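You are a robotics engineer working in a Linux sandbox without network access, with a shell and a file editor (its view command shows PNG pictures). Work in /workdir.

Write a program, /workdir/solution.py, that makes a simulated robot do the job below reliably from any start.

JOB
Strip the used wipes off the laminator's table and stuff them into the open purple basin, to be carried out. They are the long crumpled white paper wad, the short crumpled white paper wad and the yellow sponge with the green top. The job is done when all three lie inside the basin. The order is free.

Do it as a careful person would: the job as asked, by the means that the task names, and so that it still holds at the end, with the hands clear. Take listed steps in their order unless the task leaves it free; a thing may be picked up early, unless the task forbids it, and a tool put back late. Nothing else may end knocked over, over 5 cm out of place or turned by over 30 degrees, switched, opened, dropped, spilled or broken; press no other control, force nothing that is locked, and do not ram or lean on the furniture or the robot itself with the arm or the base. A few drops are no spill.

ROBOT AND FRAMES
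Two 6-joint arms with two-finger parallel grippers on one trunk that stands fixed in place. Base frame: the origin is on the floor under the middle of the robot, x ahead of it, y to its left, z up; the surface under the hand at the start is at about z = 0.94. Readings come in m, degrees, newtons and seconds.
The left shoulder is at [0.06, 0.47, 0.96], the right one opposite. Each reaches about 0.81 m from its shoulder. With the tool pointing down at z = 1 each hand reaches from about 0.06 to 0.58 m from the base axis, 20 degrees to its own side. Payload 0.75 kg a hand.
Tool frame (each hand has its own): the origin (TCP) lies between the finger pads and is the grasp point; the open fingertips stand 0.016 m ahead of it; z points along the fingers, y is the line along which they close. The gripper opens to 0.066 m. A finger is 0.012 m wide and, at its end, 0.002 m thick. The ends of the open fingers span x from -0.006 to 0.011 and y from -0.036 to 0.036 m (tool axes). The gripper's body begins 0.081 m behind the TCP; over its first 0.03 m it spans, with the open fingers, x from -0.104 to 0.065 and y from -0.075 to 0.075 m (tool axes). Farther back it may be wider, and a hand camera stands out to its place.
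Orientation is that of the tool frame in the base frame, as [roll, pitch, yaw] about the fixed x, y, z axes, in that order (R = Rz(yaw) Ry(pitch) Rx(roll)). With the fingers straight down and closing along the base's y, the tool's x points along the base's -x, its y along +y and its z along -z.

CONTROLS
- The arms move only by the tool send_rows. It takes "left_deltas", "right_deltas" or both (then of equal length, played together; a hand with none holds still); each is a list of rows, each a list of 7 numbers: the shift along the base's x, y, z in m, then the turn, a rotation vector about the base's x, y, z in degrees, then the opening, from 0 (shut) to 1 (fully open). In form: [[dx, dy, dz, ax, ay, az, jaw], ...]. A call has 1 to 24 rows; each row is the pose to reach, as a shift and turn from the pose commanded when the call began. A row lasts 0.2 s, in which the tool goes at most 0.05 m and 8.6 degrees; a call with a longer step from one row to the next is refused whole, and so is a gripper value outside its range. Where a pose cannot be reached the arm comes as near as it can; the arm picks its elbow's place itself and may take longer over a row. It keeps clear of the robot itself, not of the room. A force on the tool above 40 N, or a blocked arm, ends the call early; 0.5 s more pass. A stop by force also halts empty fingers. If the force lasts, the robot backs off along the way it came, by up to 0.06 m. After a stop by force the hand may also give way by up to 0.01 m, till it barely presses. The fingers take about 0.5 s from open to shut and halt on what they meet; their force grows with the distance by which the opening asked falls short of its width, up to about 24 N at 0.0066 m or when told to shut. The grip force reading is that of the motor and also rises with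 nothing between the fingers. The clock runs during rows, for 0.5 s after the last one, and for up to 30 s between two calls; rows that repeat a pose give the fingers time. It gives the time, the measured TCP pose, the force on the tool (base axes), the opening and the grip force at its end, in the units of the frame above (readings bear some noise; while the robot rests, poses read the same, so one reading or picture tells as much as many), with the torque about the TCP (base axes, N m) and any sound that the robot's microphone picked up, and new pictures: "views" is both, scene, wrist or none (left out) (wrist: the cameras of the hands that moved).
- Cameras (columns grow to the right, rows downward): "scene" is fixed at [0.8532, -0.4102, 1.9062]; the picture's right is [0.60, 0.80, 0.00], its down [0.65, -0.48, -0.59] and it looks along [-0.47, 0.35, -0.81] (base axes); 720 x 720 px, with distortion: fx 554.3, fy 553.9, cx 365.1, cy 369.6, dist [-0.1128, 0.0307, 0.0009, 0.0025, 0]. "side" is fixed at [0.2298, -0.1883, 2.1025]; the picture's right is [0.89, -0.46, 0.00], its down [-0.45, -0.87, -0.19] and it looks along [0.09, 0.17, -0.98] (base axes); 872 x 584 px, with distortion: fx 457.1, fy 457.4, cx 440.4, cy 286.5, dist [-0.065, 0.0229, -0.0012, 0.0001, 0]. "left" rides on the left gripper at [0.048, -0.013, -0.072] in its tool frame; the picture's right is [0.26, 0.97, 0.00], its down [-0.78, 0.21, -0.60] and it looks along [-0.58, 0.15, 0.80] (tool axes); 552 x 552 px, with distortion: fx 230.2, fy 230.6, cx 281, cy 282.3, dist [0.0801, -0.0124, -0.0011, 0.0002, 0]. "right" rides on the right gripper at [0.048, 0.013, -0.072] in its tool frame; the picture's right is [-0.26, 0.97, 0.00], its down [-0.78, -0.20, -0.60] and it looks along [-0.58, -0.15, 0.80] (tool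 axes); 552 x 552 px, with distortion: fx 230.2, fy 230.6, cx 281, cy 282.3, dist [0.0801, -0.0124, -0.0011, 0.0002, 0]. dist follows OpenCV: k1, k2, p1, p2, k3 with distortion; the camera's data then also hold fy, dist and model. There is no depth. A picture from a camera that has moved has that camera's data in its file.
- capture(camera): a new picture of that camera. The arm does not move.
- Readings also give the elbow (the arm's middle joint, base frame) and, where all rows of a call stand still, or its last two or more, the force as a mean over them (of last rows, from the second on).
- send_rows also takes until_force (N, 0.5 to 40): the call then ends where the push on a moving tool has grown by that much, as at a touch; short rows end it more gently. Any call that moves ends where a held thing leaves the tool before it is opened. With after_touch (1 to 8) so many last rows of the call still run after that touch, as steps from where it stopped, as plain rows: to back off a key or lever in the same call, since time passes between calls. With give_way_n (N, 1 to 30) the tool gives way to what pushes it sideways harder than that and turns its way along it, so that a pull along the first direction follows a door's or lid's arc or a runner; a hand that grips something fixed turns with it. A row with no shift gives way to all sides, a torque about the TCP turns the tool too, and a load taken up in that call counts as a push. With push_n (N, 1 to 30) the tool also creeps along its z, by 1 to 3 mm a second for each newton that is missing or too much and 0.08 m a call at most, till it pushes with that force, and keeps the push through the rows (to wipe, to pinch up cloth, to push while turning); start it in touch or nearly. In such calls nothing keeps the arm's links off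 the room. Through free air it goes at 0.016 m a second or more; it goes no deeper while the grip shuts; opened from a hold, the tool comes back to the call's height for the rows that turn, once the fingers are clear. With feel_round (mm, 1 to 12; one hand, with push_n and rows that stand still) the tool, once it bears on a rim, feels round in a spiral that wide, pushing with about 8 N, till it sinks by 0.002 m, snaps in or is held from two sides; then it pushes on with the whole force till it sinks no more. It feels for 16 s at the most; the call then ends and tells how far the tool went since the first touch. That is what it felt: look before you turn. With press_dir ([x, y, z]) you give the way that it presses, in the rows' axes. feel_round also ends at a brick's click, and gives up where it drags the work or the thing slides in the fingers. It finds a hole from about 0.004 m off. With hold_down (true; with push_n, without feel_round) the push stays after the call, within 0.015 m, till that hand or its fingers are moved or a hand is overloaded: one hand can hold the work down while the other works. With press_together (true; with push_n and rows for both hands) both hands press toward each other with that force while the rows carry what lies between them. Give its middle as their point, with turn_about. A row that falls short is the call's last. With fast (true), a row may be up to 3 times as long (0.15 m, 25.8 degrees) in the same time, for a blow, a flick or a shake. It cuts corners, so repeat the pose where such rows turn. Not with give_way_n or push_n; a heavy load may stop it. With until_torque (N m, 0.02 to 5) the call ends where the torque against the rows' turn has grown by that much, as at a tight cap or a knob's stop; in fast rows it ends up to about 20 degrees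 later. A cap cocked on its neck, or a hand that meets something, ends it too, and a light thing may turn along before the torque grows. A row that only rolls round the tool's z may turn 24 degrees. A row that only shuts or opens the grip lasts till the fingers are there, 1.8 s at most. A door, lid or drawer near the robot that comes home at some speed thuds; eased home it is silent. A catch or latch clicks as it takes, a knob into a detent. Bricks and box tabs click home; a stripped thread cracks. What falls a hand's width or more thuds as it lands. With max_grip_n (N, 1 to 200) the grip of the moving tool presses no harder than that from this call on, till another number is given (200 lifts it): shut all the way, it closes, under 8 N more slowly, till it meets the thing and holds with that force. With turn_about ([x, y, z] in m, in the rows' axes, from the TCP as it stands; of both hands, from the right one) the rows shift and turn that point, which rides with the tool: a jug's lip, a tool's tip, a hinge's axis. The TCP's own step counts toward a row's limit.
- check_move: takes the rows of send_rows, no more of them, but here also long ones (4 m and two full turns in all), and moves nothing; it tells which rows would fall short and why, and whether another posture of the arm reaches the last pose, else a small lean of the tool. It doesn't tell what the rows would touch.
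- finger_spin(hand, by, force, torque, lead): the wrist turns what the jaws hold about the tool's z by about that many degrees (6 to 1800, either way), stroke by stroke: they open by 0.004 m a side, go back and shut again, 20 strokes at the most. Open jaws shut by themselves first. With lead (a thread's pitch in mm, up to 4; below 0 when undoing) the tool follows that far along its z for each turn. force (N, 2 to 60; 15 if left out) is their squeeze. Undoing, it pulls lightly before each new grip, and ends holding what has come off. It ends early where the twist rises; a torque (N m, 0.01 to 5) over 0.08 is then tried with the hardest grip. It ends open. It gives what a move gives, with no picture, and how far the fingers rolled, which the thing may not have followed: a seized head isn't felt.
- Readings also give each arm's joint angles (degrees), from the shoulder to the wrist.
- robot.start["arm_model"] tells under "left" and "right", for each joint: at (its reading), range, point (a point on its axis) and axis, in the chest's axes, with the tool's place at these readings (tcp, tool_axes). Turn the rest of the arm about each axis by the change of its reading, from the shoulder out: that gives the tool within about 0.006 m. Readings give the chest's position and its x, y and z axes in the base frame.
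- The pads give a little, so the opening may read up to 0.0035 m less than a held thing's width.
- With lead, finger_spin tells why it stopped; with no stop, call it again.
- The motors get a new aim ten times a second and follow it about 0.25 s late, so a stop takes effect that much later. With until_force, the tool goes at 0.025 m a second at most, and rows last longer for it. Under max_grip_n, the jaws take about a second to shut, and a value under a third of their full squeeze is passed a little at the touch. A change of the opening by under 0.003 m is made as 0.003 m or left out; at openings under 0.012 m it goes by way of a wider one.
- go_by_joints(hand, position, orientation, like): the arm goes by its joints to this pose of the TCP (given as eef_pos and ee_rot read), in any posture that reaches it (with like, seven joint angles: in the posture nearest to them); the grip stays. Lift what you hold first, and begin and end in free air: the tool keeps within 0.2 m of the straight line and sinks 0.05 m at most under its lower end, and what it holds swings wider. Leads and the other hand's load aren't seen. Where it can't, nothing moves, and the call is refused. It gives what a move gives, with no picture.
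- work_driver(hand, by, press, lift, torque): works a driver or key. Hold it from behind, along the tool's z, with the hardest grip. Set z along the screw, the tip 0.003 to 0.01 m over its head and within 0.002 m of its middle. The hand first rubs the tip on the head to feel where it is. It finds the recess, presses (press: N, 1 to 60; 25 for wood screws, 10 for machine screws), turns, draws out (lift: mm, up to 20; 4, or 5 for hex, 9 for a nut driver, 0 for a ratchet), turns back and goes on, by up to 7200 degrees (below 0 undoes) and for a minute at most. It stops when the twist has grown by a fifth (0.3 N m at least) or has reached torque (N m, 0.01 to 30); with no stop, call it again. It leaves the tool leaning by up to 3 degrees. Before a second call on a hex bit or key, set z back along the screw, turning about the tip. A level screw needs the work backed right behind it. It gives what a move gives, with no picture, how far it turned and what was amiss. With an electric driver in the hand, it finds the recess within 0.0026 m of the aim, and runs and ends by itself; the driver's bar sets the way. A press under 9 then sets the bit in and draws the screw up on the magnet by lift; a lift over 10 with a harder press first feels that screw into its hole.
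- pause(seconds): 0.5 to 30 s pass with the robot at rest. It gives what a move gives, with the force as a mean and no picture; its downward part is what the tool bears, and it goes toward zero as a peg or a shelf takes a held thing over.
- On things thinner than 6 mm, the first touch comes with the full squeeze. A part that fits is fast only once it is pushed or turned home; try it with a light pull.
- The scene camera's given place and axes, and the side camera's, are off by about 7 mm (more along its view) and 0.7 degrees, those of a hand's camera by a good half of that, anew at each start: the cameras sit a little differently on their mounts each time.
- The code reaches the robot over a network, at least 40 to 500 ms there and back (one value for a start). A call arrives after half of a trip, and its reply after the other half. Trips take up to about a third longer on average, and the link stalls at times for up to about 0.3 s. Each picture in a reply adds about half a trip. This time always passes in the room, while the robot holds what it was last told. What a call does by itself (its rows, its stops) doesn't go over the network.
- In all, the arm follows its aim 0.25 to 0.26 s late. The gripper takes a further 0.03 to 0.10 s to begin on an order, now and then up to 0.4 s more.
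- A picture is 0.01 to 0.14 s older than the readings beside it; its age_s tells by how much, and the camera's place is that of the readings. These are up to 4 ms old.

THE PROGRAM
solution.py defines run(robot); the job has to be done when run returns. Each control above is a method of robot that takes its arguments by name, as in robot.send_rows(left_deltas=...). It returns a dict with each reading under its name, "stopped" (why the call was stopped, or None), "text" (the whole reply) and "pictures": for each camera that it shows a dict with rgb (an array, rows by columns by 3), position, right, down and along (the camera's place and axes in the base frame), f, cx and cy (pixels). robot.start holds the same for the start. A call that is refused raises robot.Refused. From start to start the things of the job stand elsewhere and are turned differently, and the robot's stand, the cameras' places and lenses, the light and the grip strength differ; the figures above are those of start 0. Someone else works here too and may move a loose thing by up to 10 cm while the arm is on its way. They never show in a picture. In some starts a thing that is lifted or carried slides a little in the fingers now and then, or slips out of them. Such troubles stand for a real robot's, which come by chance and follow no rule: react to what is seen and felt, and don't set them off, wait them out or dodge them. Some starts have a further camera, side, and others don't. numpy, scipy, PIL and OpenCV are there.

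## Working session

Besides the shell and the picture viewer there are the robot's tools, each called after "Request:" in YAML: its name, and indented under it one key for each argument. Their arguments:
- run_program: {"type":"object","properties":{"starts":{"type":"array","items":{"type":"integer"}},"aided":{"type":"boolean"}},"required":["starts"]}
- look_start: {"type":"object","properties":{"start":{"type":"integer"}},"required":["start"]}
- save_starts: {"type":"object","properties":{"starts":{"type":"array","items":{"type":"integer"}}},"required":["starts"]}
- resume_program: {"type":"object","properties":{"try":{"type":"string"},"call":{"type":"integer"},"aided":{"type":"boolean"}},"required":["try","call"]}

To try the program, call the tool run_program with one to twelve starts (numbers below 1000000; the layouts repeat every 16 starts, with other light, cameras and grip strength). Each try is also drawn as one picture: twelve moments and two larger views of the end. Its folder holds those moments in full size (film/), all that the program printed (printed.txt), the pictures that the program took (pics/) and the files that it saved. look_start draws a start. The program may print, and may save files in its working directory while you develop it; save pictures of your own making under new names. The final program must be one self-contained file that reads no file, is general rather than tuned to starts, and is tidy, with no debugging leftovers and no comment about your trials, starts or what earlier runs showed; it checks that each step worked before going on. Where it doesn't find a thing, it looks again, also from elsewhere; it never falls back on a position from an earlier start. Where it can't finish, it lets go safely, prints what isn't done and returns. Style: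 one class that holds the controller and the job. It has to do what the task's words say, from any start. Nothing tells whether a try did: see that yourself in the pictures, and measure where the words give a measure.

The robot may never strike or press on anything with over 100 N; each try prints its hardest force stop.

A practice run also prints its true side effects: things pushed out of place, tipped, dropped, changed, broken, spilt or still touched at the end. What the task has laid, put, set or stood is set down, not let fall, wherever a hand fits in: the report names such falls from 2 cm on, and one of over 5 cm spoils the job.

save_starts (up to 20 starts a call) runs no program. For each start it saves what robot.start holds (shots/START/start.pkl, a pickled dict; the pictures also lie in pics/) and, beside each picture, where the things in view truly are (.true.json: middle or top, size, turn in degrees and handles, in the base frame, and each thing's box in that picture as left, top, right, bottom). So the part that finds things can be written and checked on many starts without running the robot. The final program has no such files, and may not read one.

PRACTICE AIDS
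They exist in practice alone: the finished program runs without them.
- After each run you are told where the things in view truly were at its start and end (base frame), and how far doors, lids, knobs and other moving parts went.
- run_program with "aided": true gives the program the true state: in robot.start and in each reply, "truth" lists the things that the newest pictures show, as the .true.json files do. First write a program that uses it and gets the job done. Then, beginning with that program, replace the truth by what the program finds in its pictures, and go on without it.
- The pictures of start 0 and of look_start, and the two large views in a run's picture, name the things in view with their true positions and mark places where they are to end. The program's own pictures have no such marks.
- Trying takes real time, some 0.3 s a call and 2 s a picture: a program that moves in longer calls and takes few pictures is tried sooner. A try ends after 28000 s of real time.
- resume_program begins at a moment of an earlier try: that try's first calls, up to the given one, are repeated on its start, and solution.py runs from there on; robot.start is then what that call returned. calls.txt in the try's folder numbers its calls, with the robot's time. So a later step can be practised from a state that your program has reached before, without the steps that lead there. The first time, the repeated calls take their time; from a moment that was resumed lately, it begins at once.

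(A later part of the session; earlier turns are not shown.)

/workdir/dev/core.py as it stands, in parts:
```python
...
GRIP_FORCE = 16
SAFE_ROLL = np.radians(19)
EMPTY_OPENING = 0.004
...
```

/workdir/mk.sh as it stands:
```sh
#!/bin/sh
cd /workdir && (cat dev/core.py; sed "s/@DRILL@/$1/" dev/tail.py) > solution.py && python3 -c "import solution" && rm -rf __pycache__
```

```bash
cd /workdir && sed -n 318,500p dev/core.py
```

```text
            axes=np.array([picture["right"], picture["down"], picture["along"]], float).T,
            matrix=np.array([[picture["f"], 0, picture["cx"]], [0, picture.get("fy", picture["f"]), picture["cy"]], [0, 0, 1]]),
            dist=np.array(picture.get("dist", np.zeros(5)), float), red=red,
            colours={"white": low - np.maximum(high - low - 0.15, 0), "green": np.maximum(2 * green - red - blue, 0.1)},
            purple=np.minimum(red - 0.15, blue) - green > 0.18, yellow=np.minimum(red, green) - blue > 0.35,
            hidden=np.zeros(red.shape, bool))
        if name in SHOULDERS:
            view.tcp, view.tool = self.pose(name)
            shift = self.arms[name].lens_shift
            view.lens += 0 if shift is None else view.tool @ shift
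            finger = np.r_[FINGER_END, [[x, y, -0.06] for x in (-0.03, 0.022) for y in (0.0332, 0.08)]]
            for side in (-1, 1):
                view.hidden |= silhouette(view, view.tcp + finger * [1, side, 1] @ view.tool.T)
            view.hidden = grow(view.hidden, 16 if shift is None else 4)
            if view.purple.any():  # The dark fingers mirror the basin's colour.
                view.purple &= ~grow(view.hidden, 12) | (red > np.median(red[view.purple]) - 0.6)
        mask = np.zeros(red.shape, np.uint8)
        for hand in set(SHOULDERS) - {name}:
            centres, radii = body(hand, self.joints(hand), self.arms[hand].load)
            upper_arm = np.linspace(SHOULDERS[hand], forward(hand, self.joints(hand))[2], 8)
            for centre, radius in zip(np.r_[centres, upper_arm], np.r_[radii, np.full(8, 0.03)]):
                depth = (centre - view.lens) @ view.axes[:, 2]
                if depth > 0.1:
                    pixel = tuple(int(value) for value in project(view, centre))
                    cv2.circle(mask, pixel, int((radius + 0.015) * picture["f"] / depth), 1, -1)
        view.hidden |= mask > 0
        return view

    # Finding things

    def measure_lens(self, view):
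        """Where a hand's camera really sits on its mount, from the fingertips seen against the basin."""
        edges = edge_pixels(view.purple, np.zeros_like(view.hidden))
        lens = (view.lens - view.tcp) @ view.tool
        fingers = []
        for side in (-1, 1):
            tip = project(view, view.tcp + view.tool @ [0.005, side * 0.033, 0.016])
            near = edges[np.linalg.norm(edges - tip, axis=1) < 45]
            if len(near) < 25:
                return None
            fingers.append((rays(view, near) @ view.tool, FINGER_END * [1, side, 1] - lens))
        shift, share = fit(lambda v: np.concatenate([outline_error(d, points - v) for d, points in fingers]),
                           [0.005, 0.005, 0.005], 0.0005)
        return shift if share > 0.55 else None

    def see_basin(self, view):
        """The middle of the basin's foot as one picture shows it, and how much of the rim bears that out."""
        count, labels, stats, _ = cv2.connectedComponentsWithStats((view.purple & ~view.hidden).astype(np.uint8))
        if count < 2 or stats[1:, 4].max() < 1500:
            return None
        mask = np.isin(labels, 1 + np.flatnonzero(stats[1:, 4] > 0.08 * stats[1:, 4].max()))
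        hull = np.zeros(mask.shape, np.uint8)
        cv2.fillConvexPoly(hull, cv2.convexHull(cv2.findNonZero(mask.astype(np.uint8))), 1)
        edges = edge_pixels(mask, view.hidden | (cv2.erode(hull, disc(8)) > 0))
        if len(edges) < 40:
            return None
        directions = rays(view, edges)
        angles = np.linspace(0, 2 * np.pi, 60, endpoint=False)
        shape = np.array([[r * np.cos(a), r * np.sin(a), z] for a in angles
                          for r, z in ((RIM_RADIUS, RIM_HEIGHT), (FLOOR_RADIUS + 0.004, 0))])
        on_hand = view.name in SHOULDERS
        if on_hand and self.basin is not None:
            guess, pivot = self.basin, view.tcp
        else:
            ray = rays(view, np.argwhere(hull).mean(0)[::-1])[0]
            guess = view.lens + ray * (TABLE + 0.8 * RIM_HEIGHT - view.lens[2]) / ray[2]
            guess[2], pivot = TABLE, view.tcp if on_hand else view.lens

        def errors(v):
            lean = Rotation.from_rotvec([v[3], v[4], 0]).as_matrix()
            return outline_error(directions @ lean.T, shape + guess + v[:3] - pivot - lean @ (view.lens - pivot))

        offsets, share = fit(errors, [0.1, 0.1, 0.008, 0.06, 0.06] if on_hand else [0.1, 0.1, 0.002, 1e-4, 1e-4], 0.002)
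        weight = share * min(len(edges) / np.count_nonzero(hull) ** 0.5, 1.5)
        return Record(foot=guess + [*offsets[:2], 0], lean=offsets[3:], weight=weight) if weight > 0.25 else None

    def see_filling(self, view):
        """Notes where things lie in the basin, and how much of its floor each colour covers."""
        steps = np.arange(-0.13, 0.131, 0.01)
        cells = self.basin + grid(steps, steps, 0.03)
        cells = cells[np.linalg.norm(cells - self.basin, axis=-1) < 0.135]
        taken = sample(view, ~view.purple, cells, view.hidden) > 0.5
        green = sample(view, view.colours["green"], cells, view.hidden) > 0.35
        self.filled = {"white": (taken & ~green).sum() * 1e-4, "green": (taken & green).sum() * 1e-4}
        spots = np.unique(np.round((cells[taken] - self.basin) / 0.02), axis=0) * [0.02, 0.02, 0] + [0, 0, 0.03]
        self.filling = np.c_[spots, np.full(len(spots), 0.014)]

    def covered(self, view):
        """Pixels in which the table can't be seen: behind the robot, or behind or in the basin."""
        basin = np.zeros(view.hidden.shape, np.uint8)
        count, labels, stats, _ = cv2.connectedComponentsWithStats(view.purple.astype(np.uint8))
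        parts = np.isin(labels, 1 + np.flatnonzero(stats[1:, 4] > 400))
        if parts.any():
            cv2.fillConvexPoly(basin, cv2.convexHull(cv2.findNonZero(parts.astype(np.uint8))), 1)
        return view.hidden | (basin > 0)

    def spot(self, view, name, near=None):
        """Places on the table where a picture shows something like the named wipe, the clearest first."""
        kind, cell, hidden = WIPES[name], 0.005, self.covered(view)
        if near is None:
            xs, ys = np.arange(0.1, 0.98, cell), np.arange(-0.85, 0.8, cell)
        else:
            xs, ys = (np.arange(-0.28, 0.28, cell) + value for value in near[:2])
        found = []
        for size in kind.sizes:
            cells = grid(xs, ys, TABLE + size[2] / 2)
            plan = sample(view, cv2.GaussianBlur(view.colours[kind.colour], (0, 0), 1.0), cells, hidden).astype(np.float32)
            allowed = np.any([np.linalg.norm(cells - s, axis=-1) < 0.78 for s in SHOULDERS.values()], 0) & (cells[..., 0] > 0.24)
            if near is not None:
                allowed &= np.linalg.norm(cells[..., :2] - near[:2], axis=-1) < 0.15
            allowed &= (cells[..., 1] < self.pile[1]) | (cells[..., 0] < self.pile[0] - 0.04)
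            if kind.boxy and near is None:  # The belt has green stripes too, but no yellow.
                allowed = allowed * np.where(grow(sample(view, grow(view.yellow, 1), cells, hidden) > 0, 0.06 / cell), 1, 0.4)
            yaws = np.radians(np.arange(0, 180, 10))
            scores, levels = (np.array(maps) for maps in zip(*[contrast_map(plan, size, yaw, cell) for yaw in yaws]))
            scores = np.array([cv2.blur(score.astype(np.float32), (3, 3)) for score in scores]) * allowed
            for _ in range(3):
                k, i, j = np.unravel_index(scores.argmax(), scores.shape)
                if scores[k, i, j] < 0.2:
                    break
                rough = Record(name=name, boxy=kind.boxy, size=size, centre=cells[i, j], yaw=yaws[k],
                               contrast=scores[k, i, j], level=levels[k, i, j])
                found.append(self.match(view, rough, hidden))
                scores[:, np.linalg.norm(cells - cells[i, j], axis=-1) < size[0] / 2 + 0.02] = 0
        return sorted((wipe for wipe in found if wipe is not None), key=lambda wipe: -wipe.score)

    def match(self, view, rough, hidden):
        """The best fit to an outline among all the ways in which the wipe can lie."""
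        best, ray = None, rough.centre - view.lens
        for size in WIPES[rough.name].sizes:
            centre = view.lens + ray * (TABLE + size[2] / 2 - view.lens[2]) / ray[2]
            for spin in (0, 1, -1) if rough.boxy else (0,):
                if best is None or best.share < 0.95:
                    seen = self.trace(view, changed(rough, size=size, centre=centre, yaw=rough.yaw + spin), hidden)
                    if seen is not None and (best is None or seen.share > best.share + 0.03):
                        best = seen
        return best

    def trace(self, view, wipe, hidden):
        """Fits a wipe's shape to its outline in a picture, starting from where it is thought to lie."""
        shape = wipe_hull(wipe.size, wipe.boxy)
        points = wipe.centre + shape @ turn(2, wipe.yaw).T
        pixels_per_m = view.matrix[0, 0] / np.linalg.norm(wipe.centre - view.lens)
        mask = (view.colours[WIPES[wipe.name].colour] > wipe.level) & ~hidden
        mask = cv2.morphologyEx(mask.astype(np.uint8), cv2.MORPH_CLOSE, disc((0.003 if wipe.boxy else 0.0015) * pixels_per_m))
        mask = cv2.morphologyEx(mask, cv2.MORPH_OPEN, disc(max(0.002 * pixels_per_m, 1)))
        region = silhouette(view, wipe.centre + shape * (1 + 0.05 / np.array(wipe.size)) @ turn(2, wipe.yaw).T)
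        labels = cv2.connectedComponents(mask * region)[1]
        overlap = np.bincount(labels[silhouette(view, points)], minlength=2)[1:]
        blob = labels == 1 + overlap.argmax()
        edges = edge_pixels(blob, hidden)
        if overlap.max() < 20 or len(edges) < 15:
            return None
        core = cv2.erode(blob.astype(np.uint8), disc(max(0.005 * pixels_per_m, 2))) > 0
        if not wipe.boxy and iqr(view.red[core if core.sum() > 10 else blob]) < 0.065:
            return None  # Flat paper is evenly lit; a wad's facets are not.
        directions = rays(view, edges[::len(edges) // 200 + 1])
        on_hand = view.name in SHOULDERS
        pivot = view.tcp if on_hand else view.lens

        def errors(v):
            lean = Rotation.from_rotvec([v[4], v[5], 0]).as_matrix()
            placed = wipe.centre + v[:3] + shape @ turn(2, wipe.yaw + v[3]).T
            return outline_error(directions @ lean.T, placed - pivot - lean @ (view.lens - pivot))

        sharp = on_hand and wipe.boxy
        offsets, share = fit(errors, [0.03, 0.03, 0.002 if sharp else 1e-4, 0.4] + [0.05 if sharp else 1e-4] * 2,
                             0.0012 if sharp else 0.003)
        if share < 0.5:
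            return None
        in_sight = np.isfinite(sample(view, mask, points, hidden)).mean()
        return changed(wipe, centre=wipe.centre + offsets[:3], yaw=wipe.yaw + offsets[3], share=share,
                       score=min(wipe.contrast, 1) * share ** 3 * (0.4 + 0.6 * in_sight))

    def see_wipes(self, view, names, near=None):
        """What one picture shows of the named wipes. A part of one wad doesn't count as the other."""
        colours = {WIPES[name].colour for name in names}
        found = [wipe for name, kind in WIPES.items() if kind.colour in colours and name not in self.stowed
                 for wipe in self.spot(view, name, near)]
        kept = []
        for wipe in sorted(found, key=lambda wipe: -wipe.score * (1.6 if wipe.name in names else 1)):
            if all(np.linalg.norm(wipe_balls(other)[:, :2] - wipe.centre[:2], axis=1).min() > 0.03 for other in kept):
                kept.append(wipe)
```

```bash
cd /workdir && sed -n 500,662p dev/core.py; cat dev/tail.py
```

```text
                kept.append(wipe)
        return [wipe for wipe in kept if wipe.name in names]

    def see_pile(self, views):
        """The corner (x, y) of the pile of sheets before the left arm: where no view sees through to the dark mat."""
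        xs, ys = np.arange(0.3, 0.86, 0.01), np.arange(0.28, 0.8, 0.01)
        columns = np.stack([grid(xs, ys, z) for z in np.linspace(TABLE + 0.015, PILE_TOP - 0.025, 12)])
        free, solid = np.zeros(columns.shape[1:3], bool), 0
        for view in views:
            hidden = self.covered(view)
            mat = sample(view, view.red, grid(xs[15:], np.arange(0.1, 0.42, 0.01), TABLE), hidden)
            if np.isfinite(mat).sum() > 50:
                above = sample(view, cv2.GaussianBlur(view.red, (0, 0), 1.5), columns, hidden) - np.nanpercentile(mat, 40)
                free |= (above < 0.35).any(0)
                solid = solid + (above >= 0.35).sum(0)
        count, labels, stats, _ = cv2.connectedComponentsWithStats((~free & (solid >= 3)).astype(np.uint8), connectivity=4)
        if count < 2 or stats[1:, 4].max() < 30:
            return None
        pile = labels == 1 + stats[1:, 4].argmax()
        return np.percentile(ys[pile.argmax(1)[pile.any(1)]], 25)

    def note_wipes(self, views):
        """Keeps the likeliest place of each wipe that is still out; cameras that agree bear each other out."""
        names = [name for name in WIPES if name not in self.stowed]
        sightings = [wipe for view in views for wipe in self.see_wipes(view, names)]
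        for wipe in self.wipes.values():
            wipe.trust *= 0.8
        for wipe in sightings:
            alike = [other for other in sightings
                     if other.name == wipe.name and np.linalg.norm(other.centre - wipe.centre) < 0.05]
            scores = [other.score for other in alike]
            doubts = sum(name == wipe.name and np.linalg.norm(place - wipe.centre) < 0.05 for name, place in self.decoys)
            doubts += wipe.centre[1] > self.pile[1]
            trust = (sum(scores) + wipe.score) / 2 * 0.5 ** doubts
            if trust > (self.wipes[wipe.name].trust if wipe.name in self.wipes else 0.1):
                centre = np.average([other.centre for other in alike], 0, scores)
                self.wipes[wipe.name] = changed(wipe, centre=centre, trust=trust)

    def forget(self, name):
        """Drops a wipe's place, and doubts what is seen there from now on."""
        self.decoys.append((name, self.wipes.pop(name).centre))

    def note_basin(self, views=None, tolerance=0.03):
        """Finds the basin with the fixed cameras, or follows it; tells whether it stands somewhere new."""
        seen = [basin for basin in map(self.see_basin, views or map(self.capture, self.fixed)) if basin is not None]
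        if seen:
            foot = np.average([basin.foot for basin in seen], 0, [basin.weight ** 2 for basin in seen])
            if self.basin is None or np.linalg.norm(foot - self.basin) > tolerance:
                self.basin = foot
                return True
        if self.basin is None:
            raise RuntimeError("the basin is not in sight")
        return False

    def look_round(self, *more):
        views = [self.capture(name) for name in self.fixed]
        self.note_basin(views)
        if self.pile is None:
            side = self.see_pile(views + list(more))
            self.pile = np.array([forward("left", self.arms["left"].home)[0][0] + 0.08, 0.4 if side is None else side])
        self.note_wipes(views + list(more))

    # Planning

    def search(self, cost, middle, spread, rounds=24, count=120):
        """Cross-entropy search for the cheapest choice; gives it and its cost."""
        best = middle = np.array(middle, float)
        scatter = np.diag(np.square(spread))
        for _ in range(rounds):
            choices = self.random.multivariate_normal(middle, scatter, count)
            choices[0] = best
            costs = cost(choices)
            elite = choices[np.argsort(costs)[:count // 7]]
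            scatter = 0.55 * scatter + 0.45 * (elite - middle).T @ (elite - middle) / len(elite)
            best, middle = elite[0], elite.mean(0)
        return best, costs.min()

    def gaps(self, hand, joints, without=None):
        """For each ball of the arm and its load: the gap to basin and pile, to the table, and to the wipes that lie about."""
        centres, radii = body(hand, joints, self.arms[hand].load)
        local = centres - self.basin
        section = np.stack([np.hypot(local[..., 0], local[..., 1]), local[..., 2]], -1)
        mouth = (MOUTH_RADIUS, RIM_HEIGHT)
        basin = np.minimum(segment_distance(section, (FLOOR_RADIUS, 0.0), mouth),
                           segment_distance(section, mouth, (RIM_RADIUS, RIM_HEIGHT)))
        outside = (centres - [*self.pile, PILE_TOP]) * [-1, -1, 1]
        pile = np.linalg.norm(np.maximum(outside, 0), axis=-1) + np.minimum(outside.max(-1), 0)
        balls = np.concatenate([self.filling + [*self.basin, 0]]
                               + [wipe_balls(wipe) for name, wipe in self.wipes.items() if name != without])
        loose, low = np.ones(basin.shape), local[..., 2] < 0.11
        if len(balls) and low.any():
            loose[low] = (cdist(centres[low], balls[:, :3]) - balls[:, 3]).min(-1)
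        return Record(walls=np.minimum(basin, pile) - radii, table=local[..., 2] - radii, loose=loose - radii, section=section)

    def plan_grasp(self, hand, wipe):
        """How best to take a wipe: square across it, near its middle, within reach and clear of everything else."""
        heights = np.linspace(0, HOVER_HEIGHT, 6)
        slack = wipe.size[0] / 2 - 0.03

        def postures(choices):
            return inverse(hand, *grasp_pose(wipe, choices[:, None], heights))

        def cost(choices):
            along, spin, pitch, roll = choices.T
            joints = postures(choices)
            gaps = self.gaps(hand, joints, wipe.name)
            near = 3 * squeeze(gaps.walls, MARGIN) + squeeze(gaps.loose, 0.02) + squeeze(gaps.table[..., FINGER_BALLS:], 0.02)
            stiffness = 4 if wipe.boxy else 1
            return ((near + strain(joints)).max(-1) + 0.05 * joints[:, 0, 5] ** 2
                    + 1.5 * (along * np.cos(spin) / slack + 0.2) ** 2 + 3 * (along / slack) ** 6
                    + 2 * (pitch - 0.35) ** 2 + 30 * np.maximum(np.abs(pitch) - 0.8, 0) ** 2
                    + stiffness * (8 * roll ** 2 + 20 * skew(choices) ** 2) + 200 * np.maximum(np.abs(roll) - 0.55, 0) ** 2)

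        choice, price = min((self.search(cost, [0, spin, 0.3, 0], [slack / 3, 0.1, 0.3, 0.2]) for spin in (0, np.pi)),
                            key=lambda result: result[1])
        joints = postures(choice[None])
        usable = joints[..., 2].min() > JOINT_LOW[2] - 0.05 and self.gaps(hand, joints).walls.min() > 0.002
        return choice, price if usable else np.inf

    def plan_draw(self, hand):
        """The longest free shift of the gripped wipe over the table toward the side that the hand leans from, if any."""
        tcp, axes = self.pose(hand)
        shifts = np.linspace(0, 0.09, 10)[:, None] * -np.sign(axes[2, 1]) * axes[:, 1] * [1, 1, 0]
        joints = inverse(hand, tcp + shifts, axes)
        gaps = self.gaps(hand, joints)
        room = np.minimum(gaps.walls, gaps.loose).min(-1)
        free = (room > min(room[0] - 0.003, 0.015)) & (strain(joints) < strain(joints[0]) + 0.5) & (tcp[0] + shifts[:, 0] > 0.35)
        steps = int(np.cumprod(free).sum())
        return shifts[steps - 1] if steps > 3 else None

    def plan_release(self, hand, room):
        """The posture in which to let go: the load low in the basin and the hand well clear of the rim."""
        held = len(self.arms[hand].load)
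        way = self.basin - SHOULDERS[hand]
        heading = np.arctan2(way[1], way[0])

        def postures(choices):
            axes = (attitude(heading, choices[:, 3], choices[:, 4]) @ turn(2, choices[:, 5]))[:, None]
            return inverse(hand, self.basin + choices[:, None, :3] - np.array([[0], [0.04]]) * axes[..., 2], axes)

        def cost(choices):
            joints = postures(choices)
            gaps = self.gaps(hand, joints)
            radius, height = np.moveaxis(gaps.section[:, 0, -held:], -1, 0)
            wall = FLOOR_RADIUS + (MOUTH_RADIUS - FLOOR_RADIUS) * np.minimum(height / RIM_HEIGHT, 1)
            under = np.minimum(gaps.table[:, 0] - FLOOR_HEIGHT, gaps.loose[:, 0]) - (room - 0.008)
            return (strain(joints).max(-1) + 3 * squeeze(gaps.walls[..., :-held], MARGIN).max(-1)
                    + 3 * squeeze(wall - radius - self.arms[hand].load[:, 3], 0.02) + 2 * squeeze(under, 0.012)
                    + 35 * height.mean(-1) + 25 * under[:, -held:].min(-1) + 0.3 * choices[:, 5] ** 2)

        choice, _ = min((self.search(cost, [0, 0, 0.1, 0.6, 0, spin], [0.04, 0.04, 0.03, 0.15, 0.15, 0.4], 30)
                         for spin in (-0.6, 0, 0.6)), key=lambda result: result[1])
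        joints = postures(choice[None])[0, 0]
        gaps = self.gaps(hand, joints)
        if gaps.walls[:-held].min() < 0.005 or gaps.section[-held:, 0].max() > MOUTH_RADIUS:
            raise RuntimeError("the hand can't reach into the basin")
        return joints

    def plan_route(self, hand, goal):
        """A smooth curve of postures from where the arm is to a goal, above the basin's rim as far as can be."""
        ends = np.array([self.joints(hand), goal])

        def curve(choices, count):


# ---- development logging (not part of the final program)
import pickle, time, traceback, sys
np.set_printoptions(precision=3, suppress=True, linewidth=220)
class Spy:
    def __init__(s, robot):
        s.r = robot; s.start = robot.start; s.Refused = robot.Refused; s.log = []; s.n = 0; s.truth = {}; s.clock = 0
        s.f = open('dbg.txt', 'w'); s.keep('start', {}, robot.start)
    def say(s, *a):
        print(f'[{s.n:3d} {s.clock:5.1f}]', *a, file=s.f, flush=True)
    def keep(s, name, k, r):
        s.clock = r.get('clock', s.clock)
        s.log.append((s.n, name, k, {a: b for a, b in r.items() if a != 'pictures'}))
        for t in r.get('truth') or []:
            n = {'sponge': 'sponge', 'purple plastic basin': 'basin'}.get(t['name'])
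            if t['name'] == 'crumpled paper wad': n = 'long wad' if max(t['size']) > .18 else 'short wad'
            if n:
                t = dict(t); t['n'] = s.n
                if n == 'sponge' and 'corners' in t:
                    c = np.array(t['corners']); a = c[1] - c[0]; b = c[2] - c[1]
                    if np.linalg.norm(a[:2]) < np.linalg.norm(b[:2]): a = b
                    t['yaw'] = np.degrees(np.arctan2(a[1], a[0]))
                s.truth[n] = t
        if r.get('stopped'): s.say('STOP', r['stopped'], r.get('left_wrist_force'), r.get('right_wrist_force'))
        for line in r.get('text', '').split('\n'):
            if any(w in line.lower() for w in ('sound', 'thud', 'heard', 'reach')): s.say('TEXT', line[:200])
    def __getattr__(s, name):
        def call(**k):
            try: r = getattr(s.r, name)(**k)
            except s.Refused as e: s.say('REFUSED', name, e); raise
            s.n += 1; s.keep(name, k, r); return r
        return call
def mm(v): return np.round(np.array(v) * 1000).astype(int)
class Dev(WipeClearer):
    def say(s, *a): s.robot.say(*a)
    def err(s, w):
        t = s.robot.truth.get(w.name)
        return '' if t is None else f"err {mm(w.centre - t['centre'])} {np.degrees(half_turns(w.yaw - np.radians(t.get('yaw') or 0))):.0f}"
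    def see_basin(s, v):
        b = super().see_basin(v); t = s.robot.truth.get('basin')
        if b is None: s.say('basin', v.name, None)
        elif v.name in SHOULDERS or s.basin is None: s.say('basin', v.name, b.foot, 'lean', np.degrees(b.lean).round(1), f'w {b.weight:.2f}', '' if t is None else f"err {mm(b.foot - [*t['centre'][:2], .94])}")
        return b
    def note_basin(s, *a, **k):
        b = s.basin; r = super().note_basin(*a, **k)
        if r and b is not None: s.say('BASIN MOVED', b, s.basin)
        return r
    def measure_lens(s, v):
        r = super().measure_lens(v); s.say('lens', v.name, None if r is None else (r * 1000).round(1)); return r
    def note_wipes(s, v):
        super().note_wipes(v); s.say('wipes', *[f"{n} {w.centre[:2]} {np.degrees(w.yaw):.0f} t{w.trust:.2f} {s.err(w)};" for n, w in s.wipes.items()], 'pile', s.pile)
    def sight(s, v, w, *a):
        r = super().sight(v, w, *a)
        s.say('sight', r.name, r.centre, f'{np.degrees(r.yaw):.0f} c{r.contrast:.2f} sh{r.share:.2f} h{r.size[2]}', s.err(r), 'in tool', mm((r.centre - v.tcp) @ v.tool)); return r
    def see_filling(s, v):
        r = super().see_filling(v); s.say('filled', {k: round(x * 1e4) for k, x in s.filled.items()}, len(s.filling)); return r
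    def line_up(s, h, w):
        w, c = super().line_up(h, w); s.say('grasp', h, mm(c[0]), np.degrees(c[1:]).round()); return w, c
    def follow(s, h, path, pace=0.028, look=False):
        n = s.robot.n; r = super().follow(h, path, pace, look)
        if VERBOSE: s.say('  move', h, s.pose(h)[0], 'off', mm(s.pose(h)[0] - forward(h, path[-1])[0]), np.degrees(s.joints(h) - path[-1]).round(1), 'el', int(np.degrees(path[:, 2].min())), 'F', int(np.linalg.norm(s.reply[h + '_wrist_force'])))
        return r
    def held(s, h, tag):
        if 'truth' not in s.robot.start: return
        s.robot.capture(camera=h); tcp, axes = s.pose(h); t = s.robot.truth.get(s.name); b = s.robot.truth['basin']
        s.say(tag, s.name, 'true', t['centre'], 'yaw', t.get('yaw'), 'tilt', t.get('tilt'), t.get('foot_top_z'), 'in tool', mm((t['centre'] - tcp) @ axes), 'model', '' if s.arms[h].load is None else mm(s.arms[h].load[:, :3].mean(0)), 'basin', b['centre'][:2], b.get('yaw'))
    def set_jaws(s, h, o):
        k = getattr(s, 'fresh', True); s.fresh = False
        if k: s.held(h, 'before jaws')
        super().set_jaws(h, o); s.say('jaws', o, s.reply[h + '_opening'], s.reply[h + '_grip_force'])
        if k: s.held(h, 'after jaws')
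    def let_go(s, h): s.fresh = True; super().let_go(h); s.fresh = True
    def plan_release(s, h, *a):
        s.held(h, 'gate'); q = super().plan_release(h, *a); g = s.gaps(h, q); k = len(s.arms[h].load)
        s.say('release', 'o', s.reply[h + '_opening'], 'low', mm(g.table[-k:].min()), 'mid', mm(g.table[-k:].mean()), 'hand', mm(g.walls[:-k].min()), 'load', mm(g.walls[-k:].min())); return q
    def clear(s, name):
        s.name = name; s.say('=====', name)
        try: return super().clear(name)
        finally: s.say('stowed', s.stowed)
class Drill(Dev):
    """rehearsal of the recovery: no side camera, wrong first estimates, a drop on the way"""
    def __init__(s, robot):
        super().__init__(robot)
        s.rng = np.random.default_rng(int(abs(sum(robot.start['pictures']['scene']['position'])) * 1e6))
        if 'noside' in DRILL: s.fixed = ['scene']
        s.dropped = []; s.shifted = set(); s.routes = 0
    def pick(s, h, w):
        if 'shift' in DRILL and w.name not in s.shifted:
            s.shifted.add(w.name); a = s.rng.uniform(0, 6.28); d = s.rng.uniform(.05, .1) * np.array([np.cos(a), np.sin(a), 0])
            old = w.centre; w.centre = old + d
            if not np.isfinite(s.plan_grasp(h, w)[1]): w.centre = old - d
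            if not np.isfinite(s.plan_grasp(h, w)[1]): w.centre = old
            s.say('DRILL shift', mm(w.centre - old))
        super().pick(h, w); s.routes = 0; s.drop_at = 0
    def follow(s, h, path, pace=0.028, look=False):
        if 'drop' in DRILL and s.arms[h].load is not None and len(path) == 60 and s.dropped.count(s.name) < 2:
            s.routes += 1
            if s.routes > s.drop_at:
                s.dropped.append(s.name); k = int(s.rng.uniform(10, 45) if s.drop_at == 0 else s.rng.uniform(3, 25))
                super().follow(h, path[:k], pace)
                WipeClearer.set_jaws(s, h, 1); WipeClearer.set_jaws(s, h, 0)
                s.robot.capture(camera='side'); s.say('DRILL drop', s.name, 'from', s.pose(h)[0], 'to', {a: b for a, b in s.robot.truth[s.name].items() if a in ('centre', 'yaw', 'tilt', 'n')}, 'basin', s.robot.truth['basin']['centre'])
                if not s.holding(h):
                    s.arms[h].load = None; raise RuntimeError('it slipped out of the fingers')
                path = path[k:]
        return super().follow(h, path, pace, look)
DRILL = "@DRILL@"
VERBOSE = True
def run(robot):
    spy = Spy(robot); t0 = time.process_time()
    import builtins
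    globals()['print'] = lambda *a, **k: (builtins.print(*a, **k), None if 'file' in k else spy.say('PRINT', *a))[0]
    try: Drill(spy).work()
    except Exception: spy.say(traceback.format_exc()); raise
    finally:
        spy.say('cpu', round(time.process_time() - t0)); pickle.dump(spy.log, open('log.pkl', 'wb'))
```

```bash
cd /workdir && sed -i 's/SAFE_ROLL = np.radians(19)/SAFE_ROLL = np.radians(22)/' dev/core.py && ./mk.sh "" && echo built
```

```text
built
```

Request:
run_program:
  starts: [5524,13,3,15]
  aided: true

```text
start 5524: the program ran to its end; ended at 212 s after 138 calls; force stops 0; side effects: none; picture: runs/014_start5524/film.png
truly, at the start (base frame, m): crumpled paper wad middle [0.461, 0.337, 0.961], turned 125.0 degrees; purple plastic basin middle [0.535, -0.003, 1.003], turned -90.0 degrees; crumpled paper wad middle [0.703, 0.357, 0.962], turned -92.0 degrees; sponge middle [0.423, -0.383, 0.956]; paper slip middle [0.409, 0.638, 0.94], its own corners [[0.404, 0.658, 0.94], [0.404, 0.618, 0.94], [0.415, 0.618, 0.94], [0.415, 0.658, 0.94]], 100% lying open; emergency stop middle [0.432, 0.799, 0.969], slid to 0.0 (shut 0.0, open 0.007); black foam pad middle [0.675, -0.49, 0.951]; red stop button middle [0.493, 0.809, 0.955], slid to -0.0 (shut 0.0, open 0.005)
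truly, at the end (base frame, m): crumpled paper wad middle [0.597, 0.028, 0.965], turned 146.0 degrees; purple plastic basin middle [0.535, -0.003, 1.003], turned -90.0 degrees; crumpled paper wad middle [0.533, -0.035, 0.966], turned -8.0 degrees; sponge middle [0.502, 0.05, 0.96]; emergency stop middle [0.432, 0.799, 0.969], slid to 0.0 (shut 0.0, open 0.007); black foam pad middle [0.675, -0.49, 0.951]; red stop button middle [0.493, 0.809, 0.955], slid to -0.0 (shut 0.0, open 0.005)
truly, parts that move: emergency stop slides from 0 (shut) to 7 (open) mm: 0 at the start, 0 to 0 on the way, 0 at the end; red stop button slides from 0 (shut) to 5 (open) mm: -0 at the start, -0 to -0 on the way, -0 at the end; conveyor belt slides from -3 (shut) to 3 (open) mm: 0 at the start, 0 to 0 on the way, 0 at the end
Moving the long wad broke off: it slipped out of the fingers
All three wipes lie in the basin.

start 13: the program ran to its end; ended at 154 s after 103 calls; force stops 0; side effects: none; picture: runs/014_start13/film.png
truly, at the start (base frame, m): crumpled paper wad middle [0.411, 0.307, 0.961], turned 148.0 degrees; purple plastic basin middle [0.535, -0.003, 1.003], turned -90.0 degrees; crumpled paper wad middle [0.635, 0.367, 0.962], turned -109.0 degrees; sponge middle [0.446, -0.28, 0.956]; paper slip middle [0.409, 0.638, 0.94], its own corners [[0.404, 0.658, 0.94], [0.404, 0.618, 0.94], [0.415, 0.618, 0.94], [0.415, 0.658, 0.94]], 100% lying open; emergency stop middle [0.432, 0.799, 0.969], slid to 0.0 (shut 0.0, open 0.007); black foam pad middle [0.675, -0.49, 0.951]
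truly, at the end (base frame, m): crumpled paper wad middle [0.595, 0.025, 0.965], turned 162.0 degrees; purple plastic basin middle [0.535, -0.003, 1.003], turned -90.0 degrees; crumpled paper wad middle [0.533, -0.038, 0.966], turned 178.0 degrees; sponge middle [0.497, 0.049, 0.96]; black foam pad middle [0.675, -0.49, 0.951]
truly, parts that move: emergency stop slides from 0 (shut) to 7 (open) mm: 0 at the start, 0 to 0 on the way, 0 at the end
All three wipes lie in the basin.

start 3: the program ran to its end; ended at 154 s after 104 calls; force stops 0; side effects: none; picture: runs/014_start3/film.png
truly, at the start (base frame, m): crumpled paper wad middle [0.414, 0.244, 0.961], turned -32.0 degrees; purple plastic basin middle [0.485, -0.053, 1.003], turned -90.0 degrees; crumpled paper wad middle [0.656, 0.301, 0.962], turned 115.0 degrees; sponge middle [0.341, -0.359, 0.956]; paper slip middle [0.359, 0.588, 0.94], its own corners [[0.354, 0.608, 0.94], [0.354, 0.568, 0.94], [0.365, 0.568, 0.94], [0.365, 0.608, 0.94]], 100% lying open; emergency stop middle [0.382, 0.749, 0.969], slid to 0.0 (shut 0.0, open 0.007); black foam pad middle [0.625, -0.54, 0.951]; flattened black plastic bag middle [0.622, -0.35, 0.943], its own corners [[0.507, -0.267, 0.94], [0.537, -0.46, 0.948], [0.738, -0.433, 0.94], [0.708, -0.24, 0.948]], 97% lying open; printed sheet middle [0.678, 0.637, 1.161], its own corners [[0.425, 0.83, 1.162], [0.412, 0.461, 1.161], [0.931, 0.443, 1.161], [0.944, 0.812, 1.162]], 100% lying open; speed knob middle [0.386, 0.816, 0.95], turned to 0.0 degrees (shut -135.0, open 135.0); printed sheet middle [0.676, 0.648, 1.162], its own corners [[0.421, 0.84, 1.163], [0.411, 0.47, 1.162], [0.931, 0.456, 1.162], [0.941, 0.826, 1.163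]], 100% lying open; printed sheet middle [0.68, 0.64, 1.161], its own corners [[0.429, 0.837, 1.161], [0.412, 0.467, 1.16], [0.931, 0.444, 1.16], [0.948, 0.814, 1.161]], 100% lying open; printed sheet middle [0.677, 0.648, 1.161], its own corners [[0.421, 0.839, 1.161], [0.413, 0.469, 1.16], [0.933, 0.458, 1.16], [0.941, 0.828, 1.161]], 100% lying open; printed sheet middle [0.68, 0.642, 1.162], its own corners [[0.421, 0.829, 1.163], [0.419, 0.459, 1.162], [0.939, 0.456, 1.162], [0.941, 0.826, 1.163]], 100% lying open; stack of printed sheets middle [0.678, 0.648, 1.144], turned -91.0 degrees; printed sheet middle [0.686, 0.645, 1.162], its own corners [[0.436, 0.844, 1.162], [0.417, 0.474, 1.161], [0.936, 0.447, 1.161], [0.955, 0.817, 1.162]], 100% lying open
truly, at the end (base frame, m): crumpled paper wad middle [0.455, -0.125, 0.965], turned -43.0 degrees; purple plastic basin middle [0.474, -0.051, 1.003], turned -90.0 degrees; crumpled paper wad middle [0.507, -0.051, 0.966], turned 99.0 degrees; sponge middle [0.402, -0.04, 0.969]; paper slip middle [0.359, 0.588, 0.94], its own corners [[0.354, 0.608, 0.94], [0.354, 0.568, 0.94], [0.365, 0.568, 0.94], [0.365, 0.608, 0.94]], 100% lying open; emergency stop middle [0.382, 0.749, 0.969], slid to 0.0 (shut 0.0, open 0.007); black foam pad middle [0.625, -0.54, 0.951]; flattened black plastic bag middle [0.622, -0.35, 0.943], its own corners [[0.507, -0.267, 0.94], [0.537, -0.46, 0.948], [0.738, -0.433, 0.94], [0.708, -0.24, 0.948]], 97% lying open; printed sheet middle [0.678, 0.637, 1.161], its own corners [[0.425, 0.83, 1.162], [0.412, 0.461, 1.161], [0.931, 0.443, 1.161], [0.944, 0.812, 1.162]], 100% lying open; speed knob middle [0.386, 0.816, 0.95], turned to 0.0 degrees (shut -135.0, open 135.0); printed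 sheet middle [0.676, 0.648, 1.162], its own corners [[0.421, 0.84, 1.163], [0.411, 0.47, 1.162], [0.931, 0.456, 1.162], [0.941, 0.826, 1.163]], 100% lying open; printed sheet middle [0.68, 0.642, 1.162], its own corners [[0.421, 0.829, 1.163], [0.419, 0.459, 1.162], [0.939, 0.456, 1.162], [0.941, 0.826, 1.163]], 100% lying open; stack of printed sheets middle [0.678, 0.648, 1.144], turned -91.0 degrees; printed sheet middle [0.686, 0.645, 1.162], its own corners [[0.436, 0.844, 1.162], [0.417, 0.474, 1.161], [0.936, 0.447, 1.161], [0.955, 0.817, 1.162]], 100% lying open; printed sheet middle [0.684, 0.651, 1.161], its own corners [[0.425, 0.836, 1.162], [0.423, 0.466, 1.161], [0.943, 0.465, 1.161], [0.945, 0.835, 1.162]], 100% lying open; waste paper pad middle [0.649, 0.608, 0.942], turned -91.0 degrees
truly, parts that move: emergency stop slides from 0 (shut) to 7 (open) mm: 0 at the start, 0 to 0 on the way, 0 at the end; speed knob turns from -135 (shut) to 135 (open) degrees: 0 at the start, 0 to 0 on the way, 0 at the end; conveyor belt slides from -3 (shut) to 3 (open) mm: -0 at the start, -0 to -0 on the way, 0 at the end
All three wipes lie in the basin.

start 15: the program ran to its end; ended at 155 s after 103 calls; force stops 0; side effects: none; picture: runs/014_start15/film.png
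truly, at the start (base frame, m): crumpled paper wad middle [0.33, 0.21, 0.961], turned -45.0 degrees; purple plastic basin middle [0.383, -0.074, 1.003], turned -5.0 degrees; crumpled paper wad middle [0.59, 0.273, 0.962], turned 56.0 degrees; sponge middle [0.435, -0.463, 0.956]; paper slip middle [0.359, 0.538, 0.94], its own corners [[0.354, 0.558, 0.94], [0.354, 0.518, 0.94], [0.365, 0.518, 0.94], [0.365, 0.558, 0.94]], 100% lying open; emergency stop middle [0.382, 0.699, 0.969], slid to 0.0 (shut 0.0, open 0.007); speed knob middle [0.386, 0.766, 0.95], turned to 0.0 degrees (shut -135.0, open 135.0); flattened black plastic bag middle [0.622, -0.4, 0.943], its own corners [[0.507, -0.317, 0.94], [0.537, -0.51, 0.948], [0.738, -0.483, 0.94], [0.708, -0.29, 0.948]], 97% lying open; printed sheet middle [0.678, 0.587, 1.161], its own corners [[0.425, 0.78, 1.162], [0.412, 0.411, 1.161], [0.931, 0.393, 1.161], [0.944, 0.762, 1.162]], 100% lying open; printed sheet middle [0.676, 0.598, 1.162], its own corners [[0.421, 0.79, 1.163], [0.411, 0.42, 1.162], [0.931, 0.406, 1.162], [0.941, 0.776, 1.163]], 100% lying open; printed sheet middle [0.677, 0.598, 1.161], its own corners [[0.421, 0.789, 1.161], [0.413, 0.419, 1.16], [0.933, 0.408, 1.16], [0.941, 0.778, 1.161]], 100% lying open; printed sheet middle [0.68, 0.59, 1.161], its own corners [[0.429, 0.787, 1.161], [0.412, 0.417, 1.16], [0.931, 0.394, 1.16], [0.948, 0.764, 1.161]], 100% lying open; printed sheet middle [0.68, 0.592, 1.162], its own corners [[0.421, 0.779, 1.163], [0.419, 0.409, 1.162], [0.939, 0.406, 1.162], [0.941, 0.776, 1.163]], 100% lying open; stack of printed sheets middle [0.678, 0.598, 1.144], turned -91.0 degrees; black foam pad middle [0.625, -0.59, 0.951]; printed sheet middle [0.686, 0.595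, 1.162], its own corners [[0.436, 0.794, 1.162], [0.417, 0.424, 1.161], [0.936, 0.397, 1.161], [0.955, 0.767, 1.162]], 100% lying open
truly, at the end (base frame, m): crumpled paper wad middle [0.441, -0.055, 0.965], turned -48.0 degrees; purple plastic basin middle [0.383, -0.074, 1.003], turned -5.0 degrees; crumpled paper wad middle [0.385, -0.083, 0.966], turned -50.0 degrees; sponge middle [0.363, -0.005, 0.982]; paper slip middle [0.359, 0.538, 0.94], its own corners [[0.354, 0.558, 0.94], [0.354, 0.518, 0.94], [0.365, 0.518, 0.94], [0.365, 0.558, 0.94]], 100% lying open; emergency stop middle [0.382, 0.699, 0.969], slid to 0.0 (shut 0.0, open 0.007); flattened black plastic bag middle [0.622, -0.4, 0.943], its own corners [[0.507, -0.317, 0.94], [0.537, -0.51, 0.948], [0.738, -0.483, 0.94], [0.708, -0.29, 0.948]], 97% lying open; printed sheet middle [0.678, 0.587, 1.161], its own corners [[0.425, 0.78, 1.162], [0.412, 0.411, 1.161], [0.931, 0.393, 1.161], [0.944, 0.762, 1.162]], 100% lying open; printed sheet middle [0.676, 0.598, 1.162], its own corners [[0.421, 0.79, 1.163], [0.411, 0.42, 1.162], [0.931, 0.406, 1.162], [0.941, 0.776, 1.163]], 100% lying open; printed sheet middle [0.68, 0.592, 1.162], its own corners [[0.421, 0.779, 1.163], [0.419, 0.409, 1.162], [0.939, 0.406, 1.162], [0.941, 0.776, 1.163]], 100% lying open; stack of printed sheets middle [0.678, 0.598, 1.144], turned -91.0 degrees; black foam pad middle [0.625, -0.59, 0.951]; waste paper pad middle [0.649, 0.558, 0.942], turned -91.0 degrees; stack of printed sheets middle [0.706, 0.594, 1.113], turned -90.0 degrees; waste paper pad middle [0.672, 0.556, 0.966], turned -91.0 degrees; stack of printed sheets middle [0.709, 0.593, 1.081], turned -90.0 degrees
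truly, parts that move: emergency stop slides from 0 (shut) to 7 (open) mm: 0 at the start, 0 to 0 on the way, 0 at the end; speed knob turns from -135 (shut) to 135 (open) degrees: 0 at the start, 0 to 0 on the way, 0 at the end
All three wipes lie in the basin.
```

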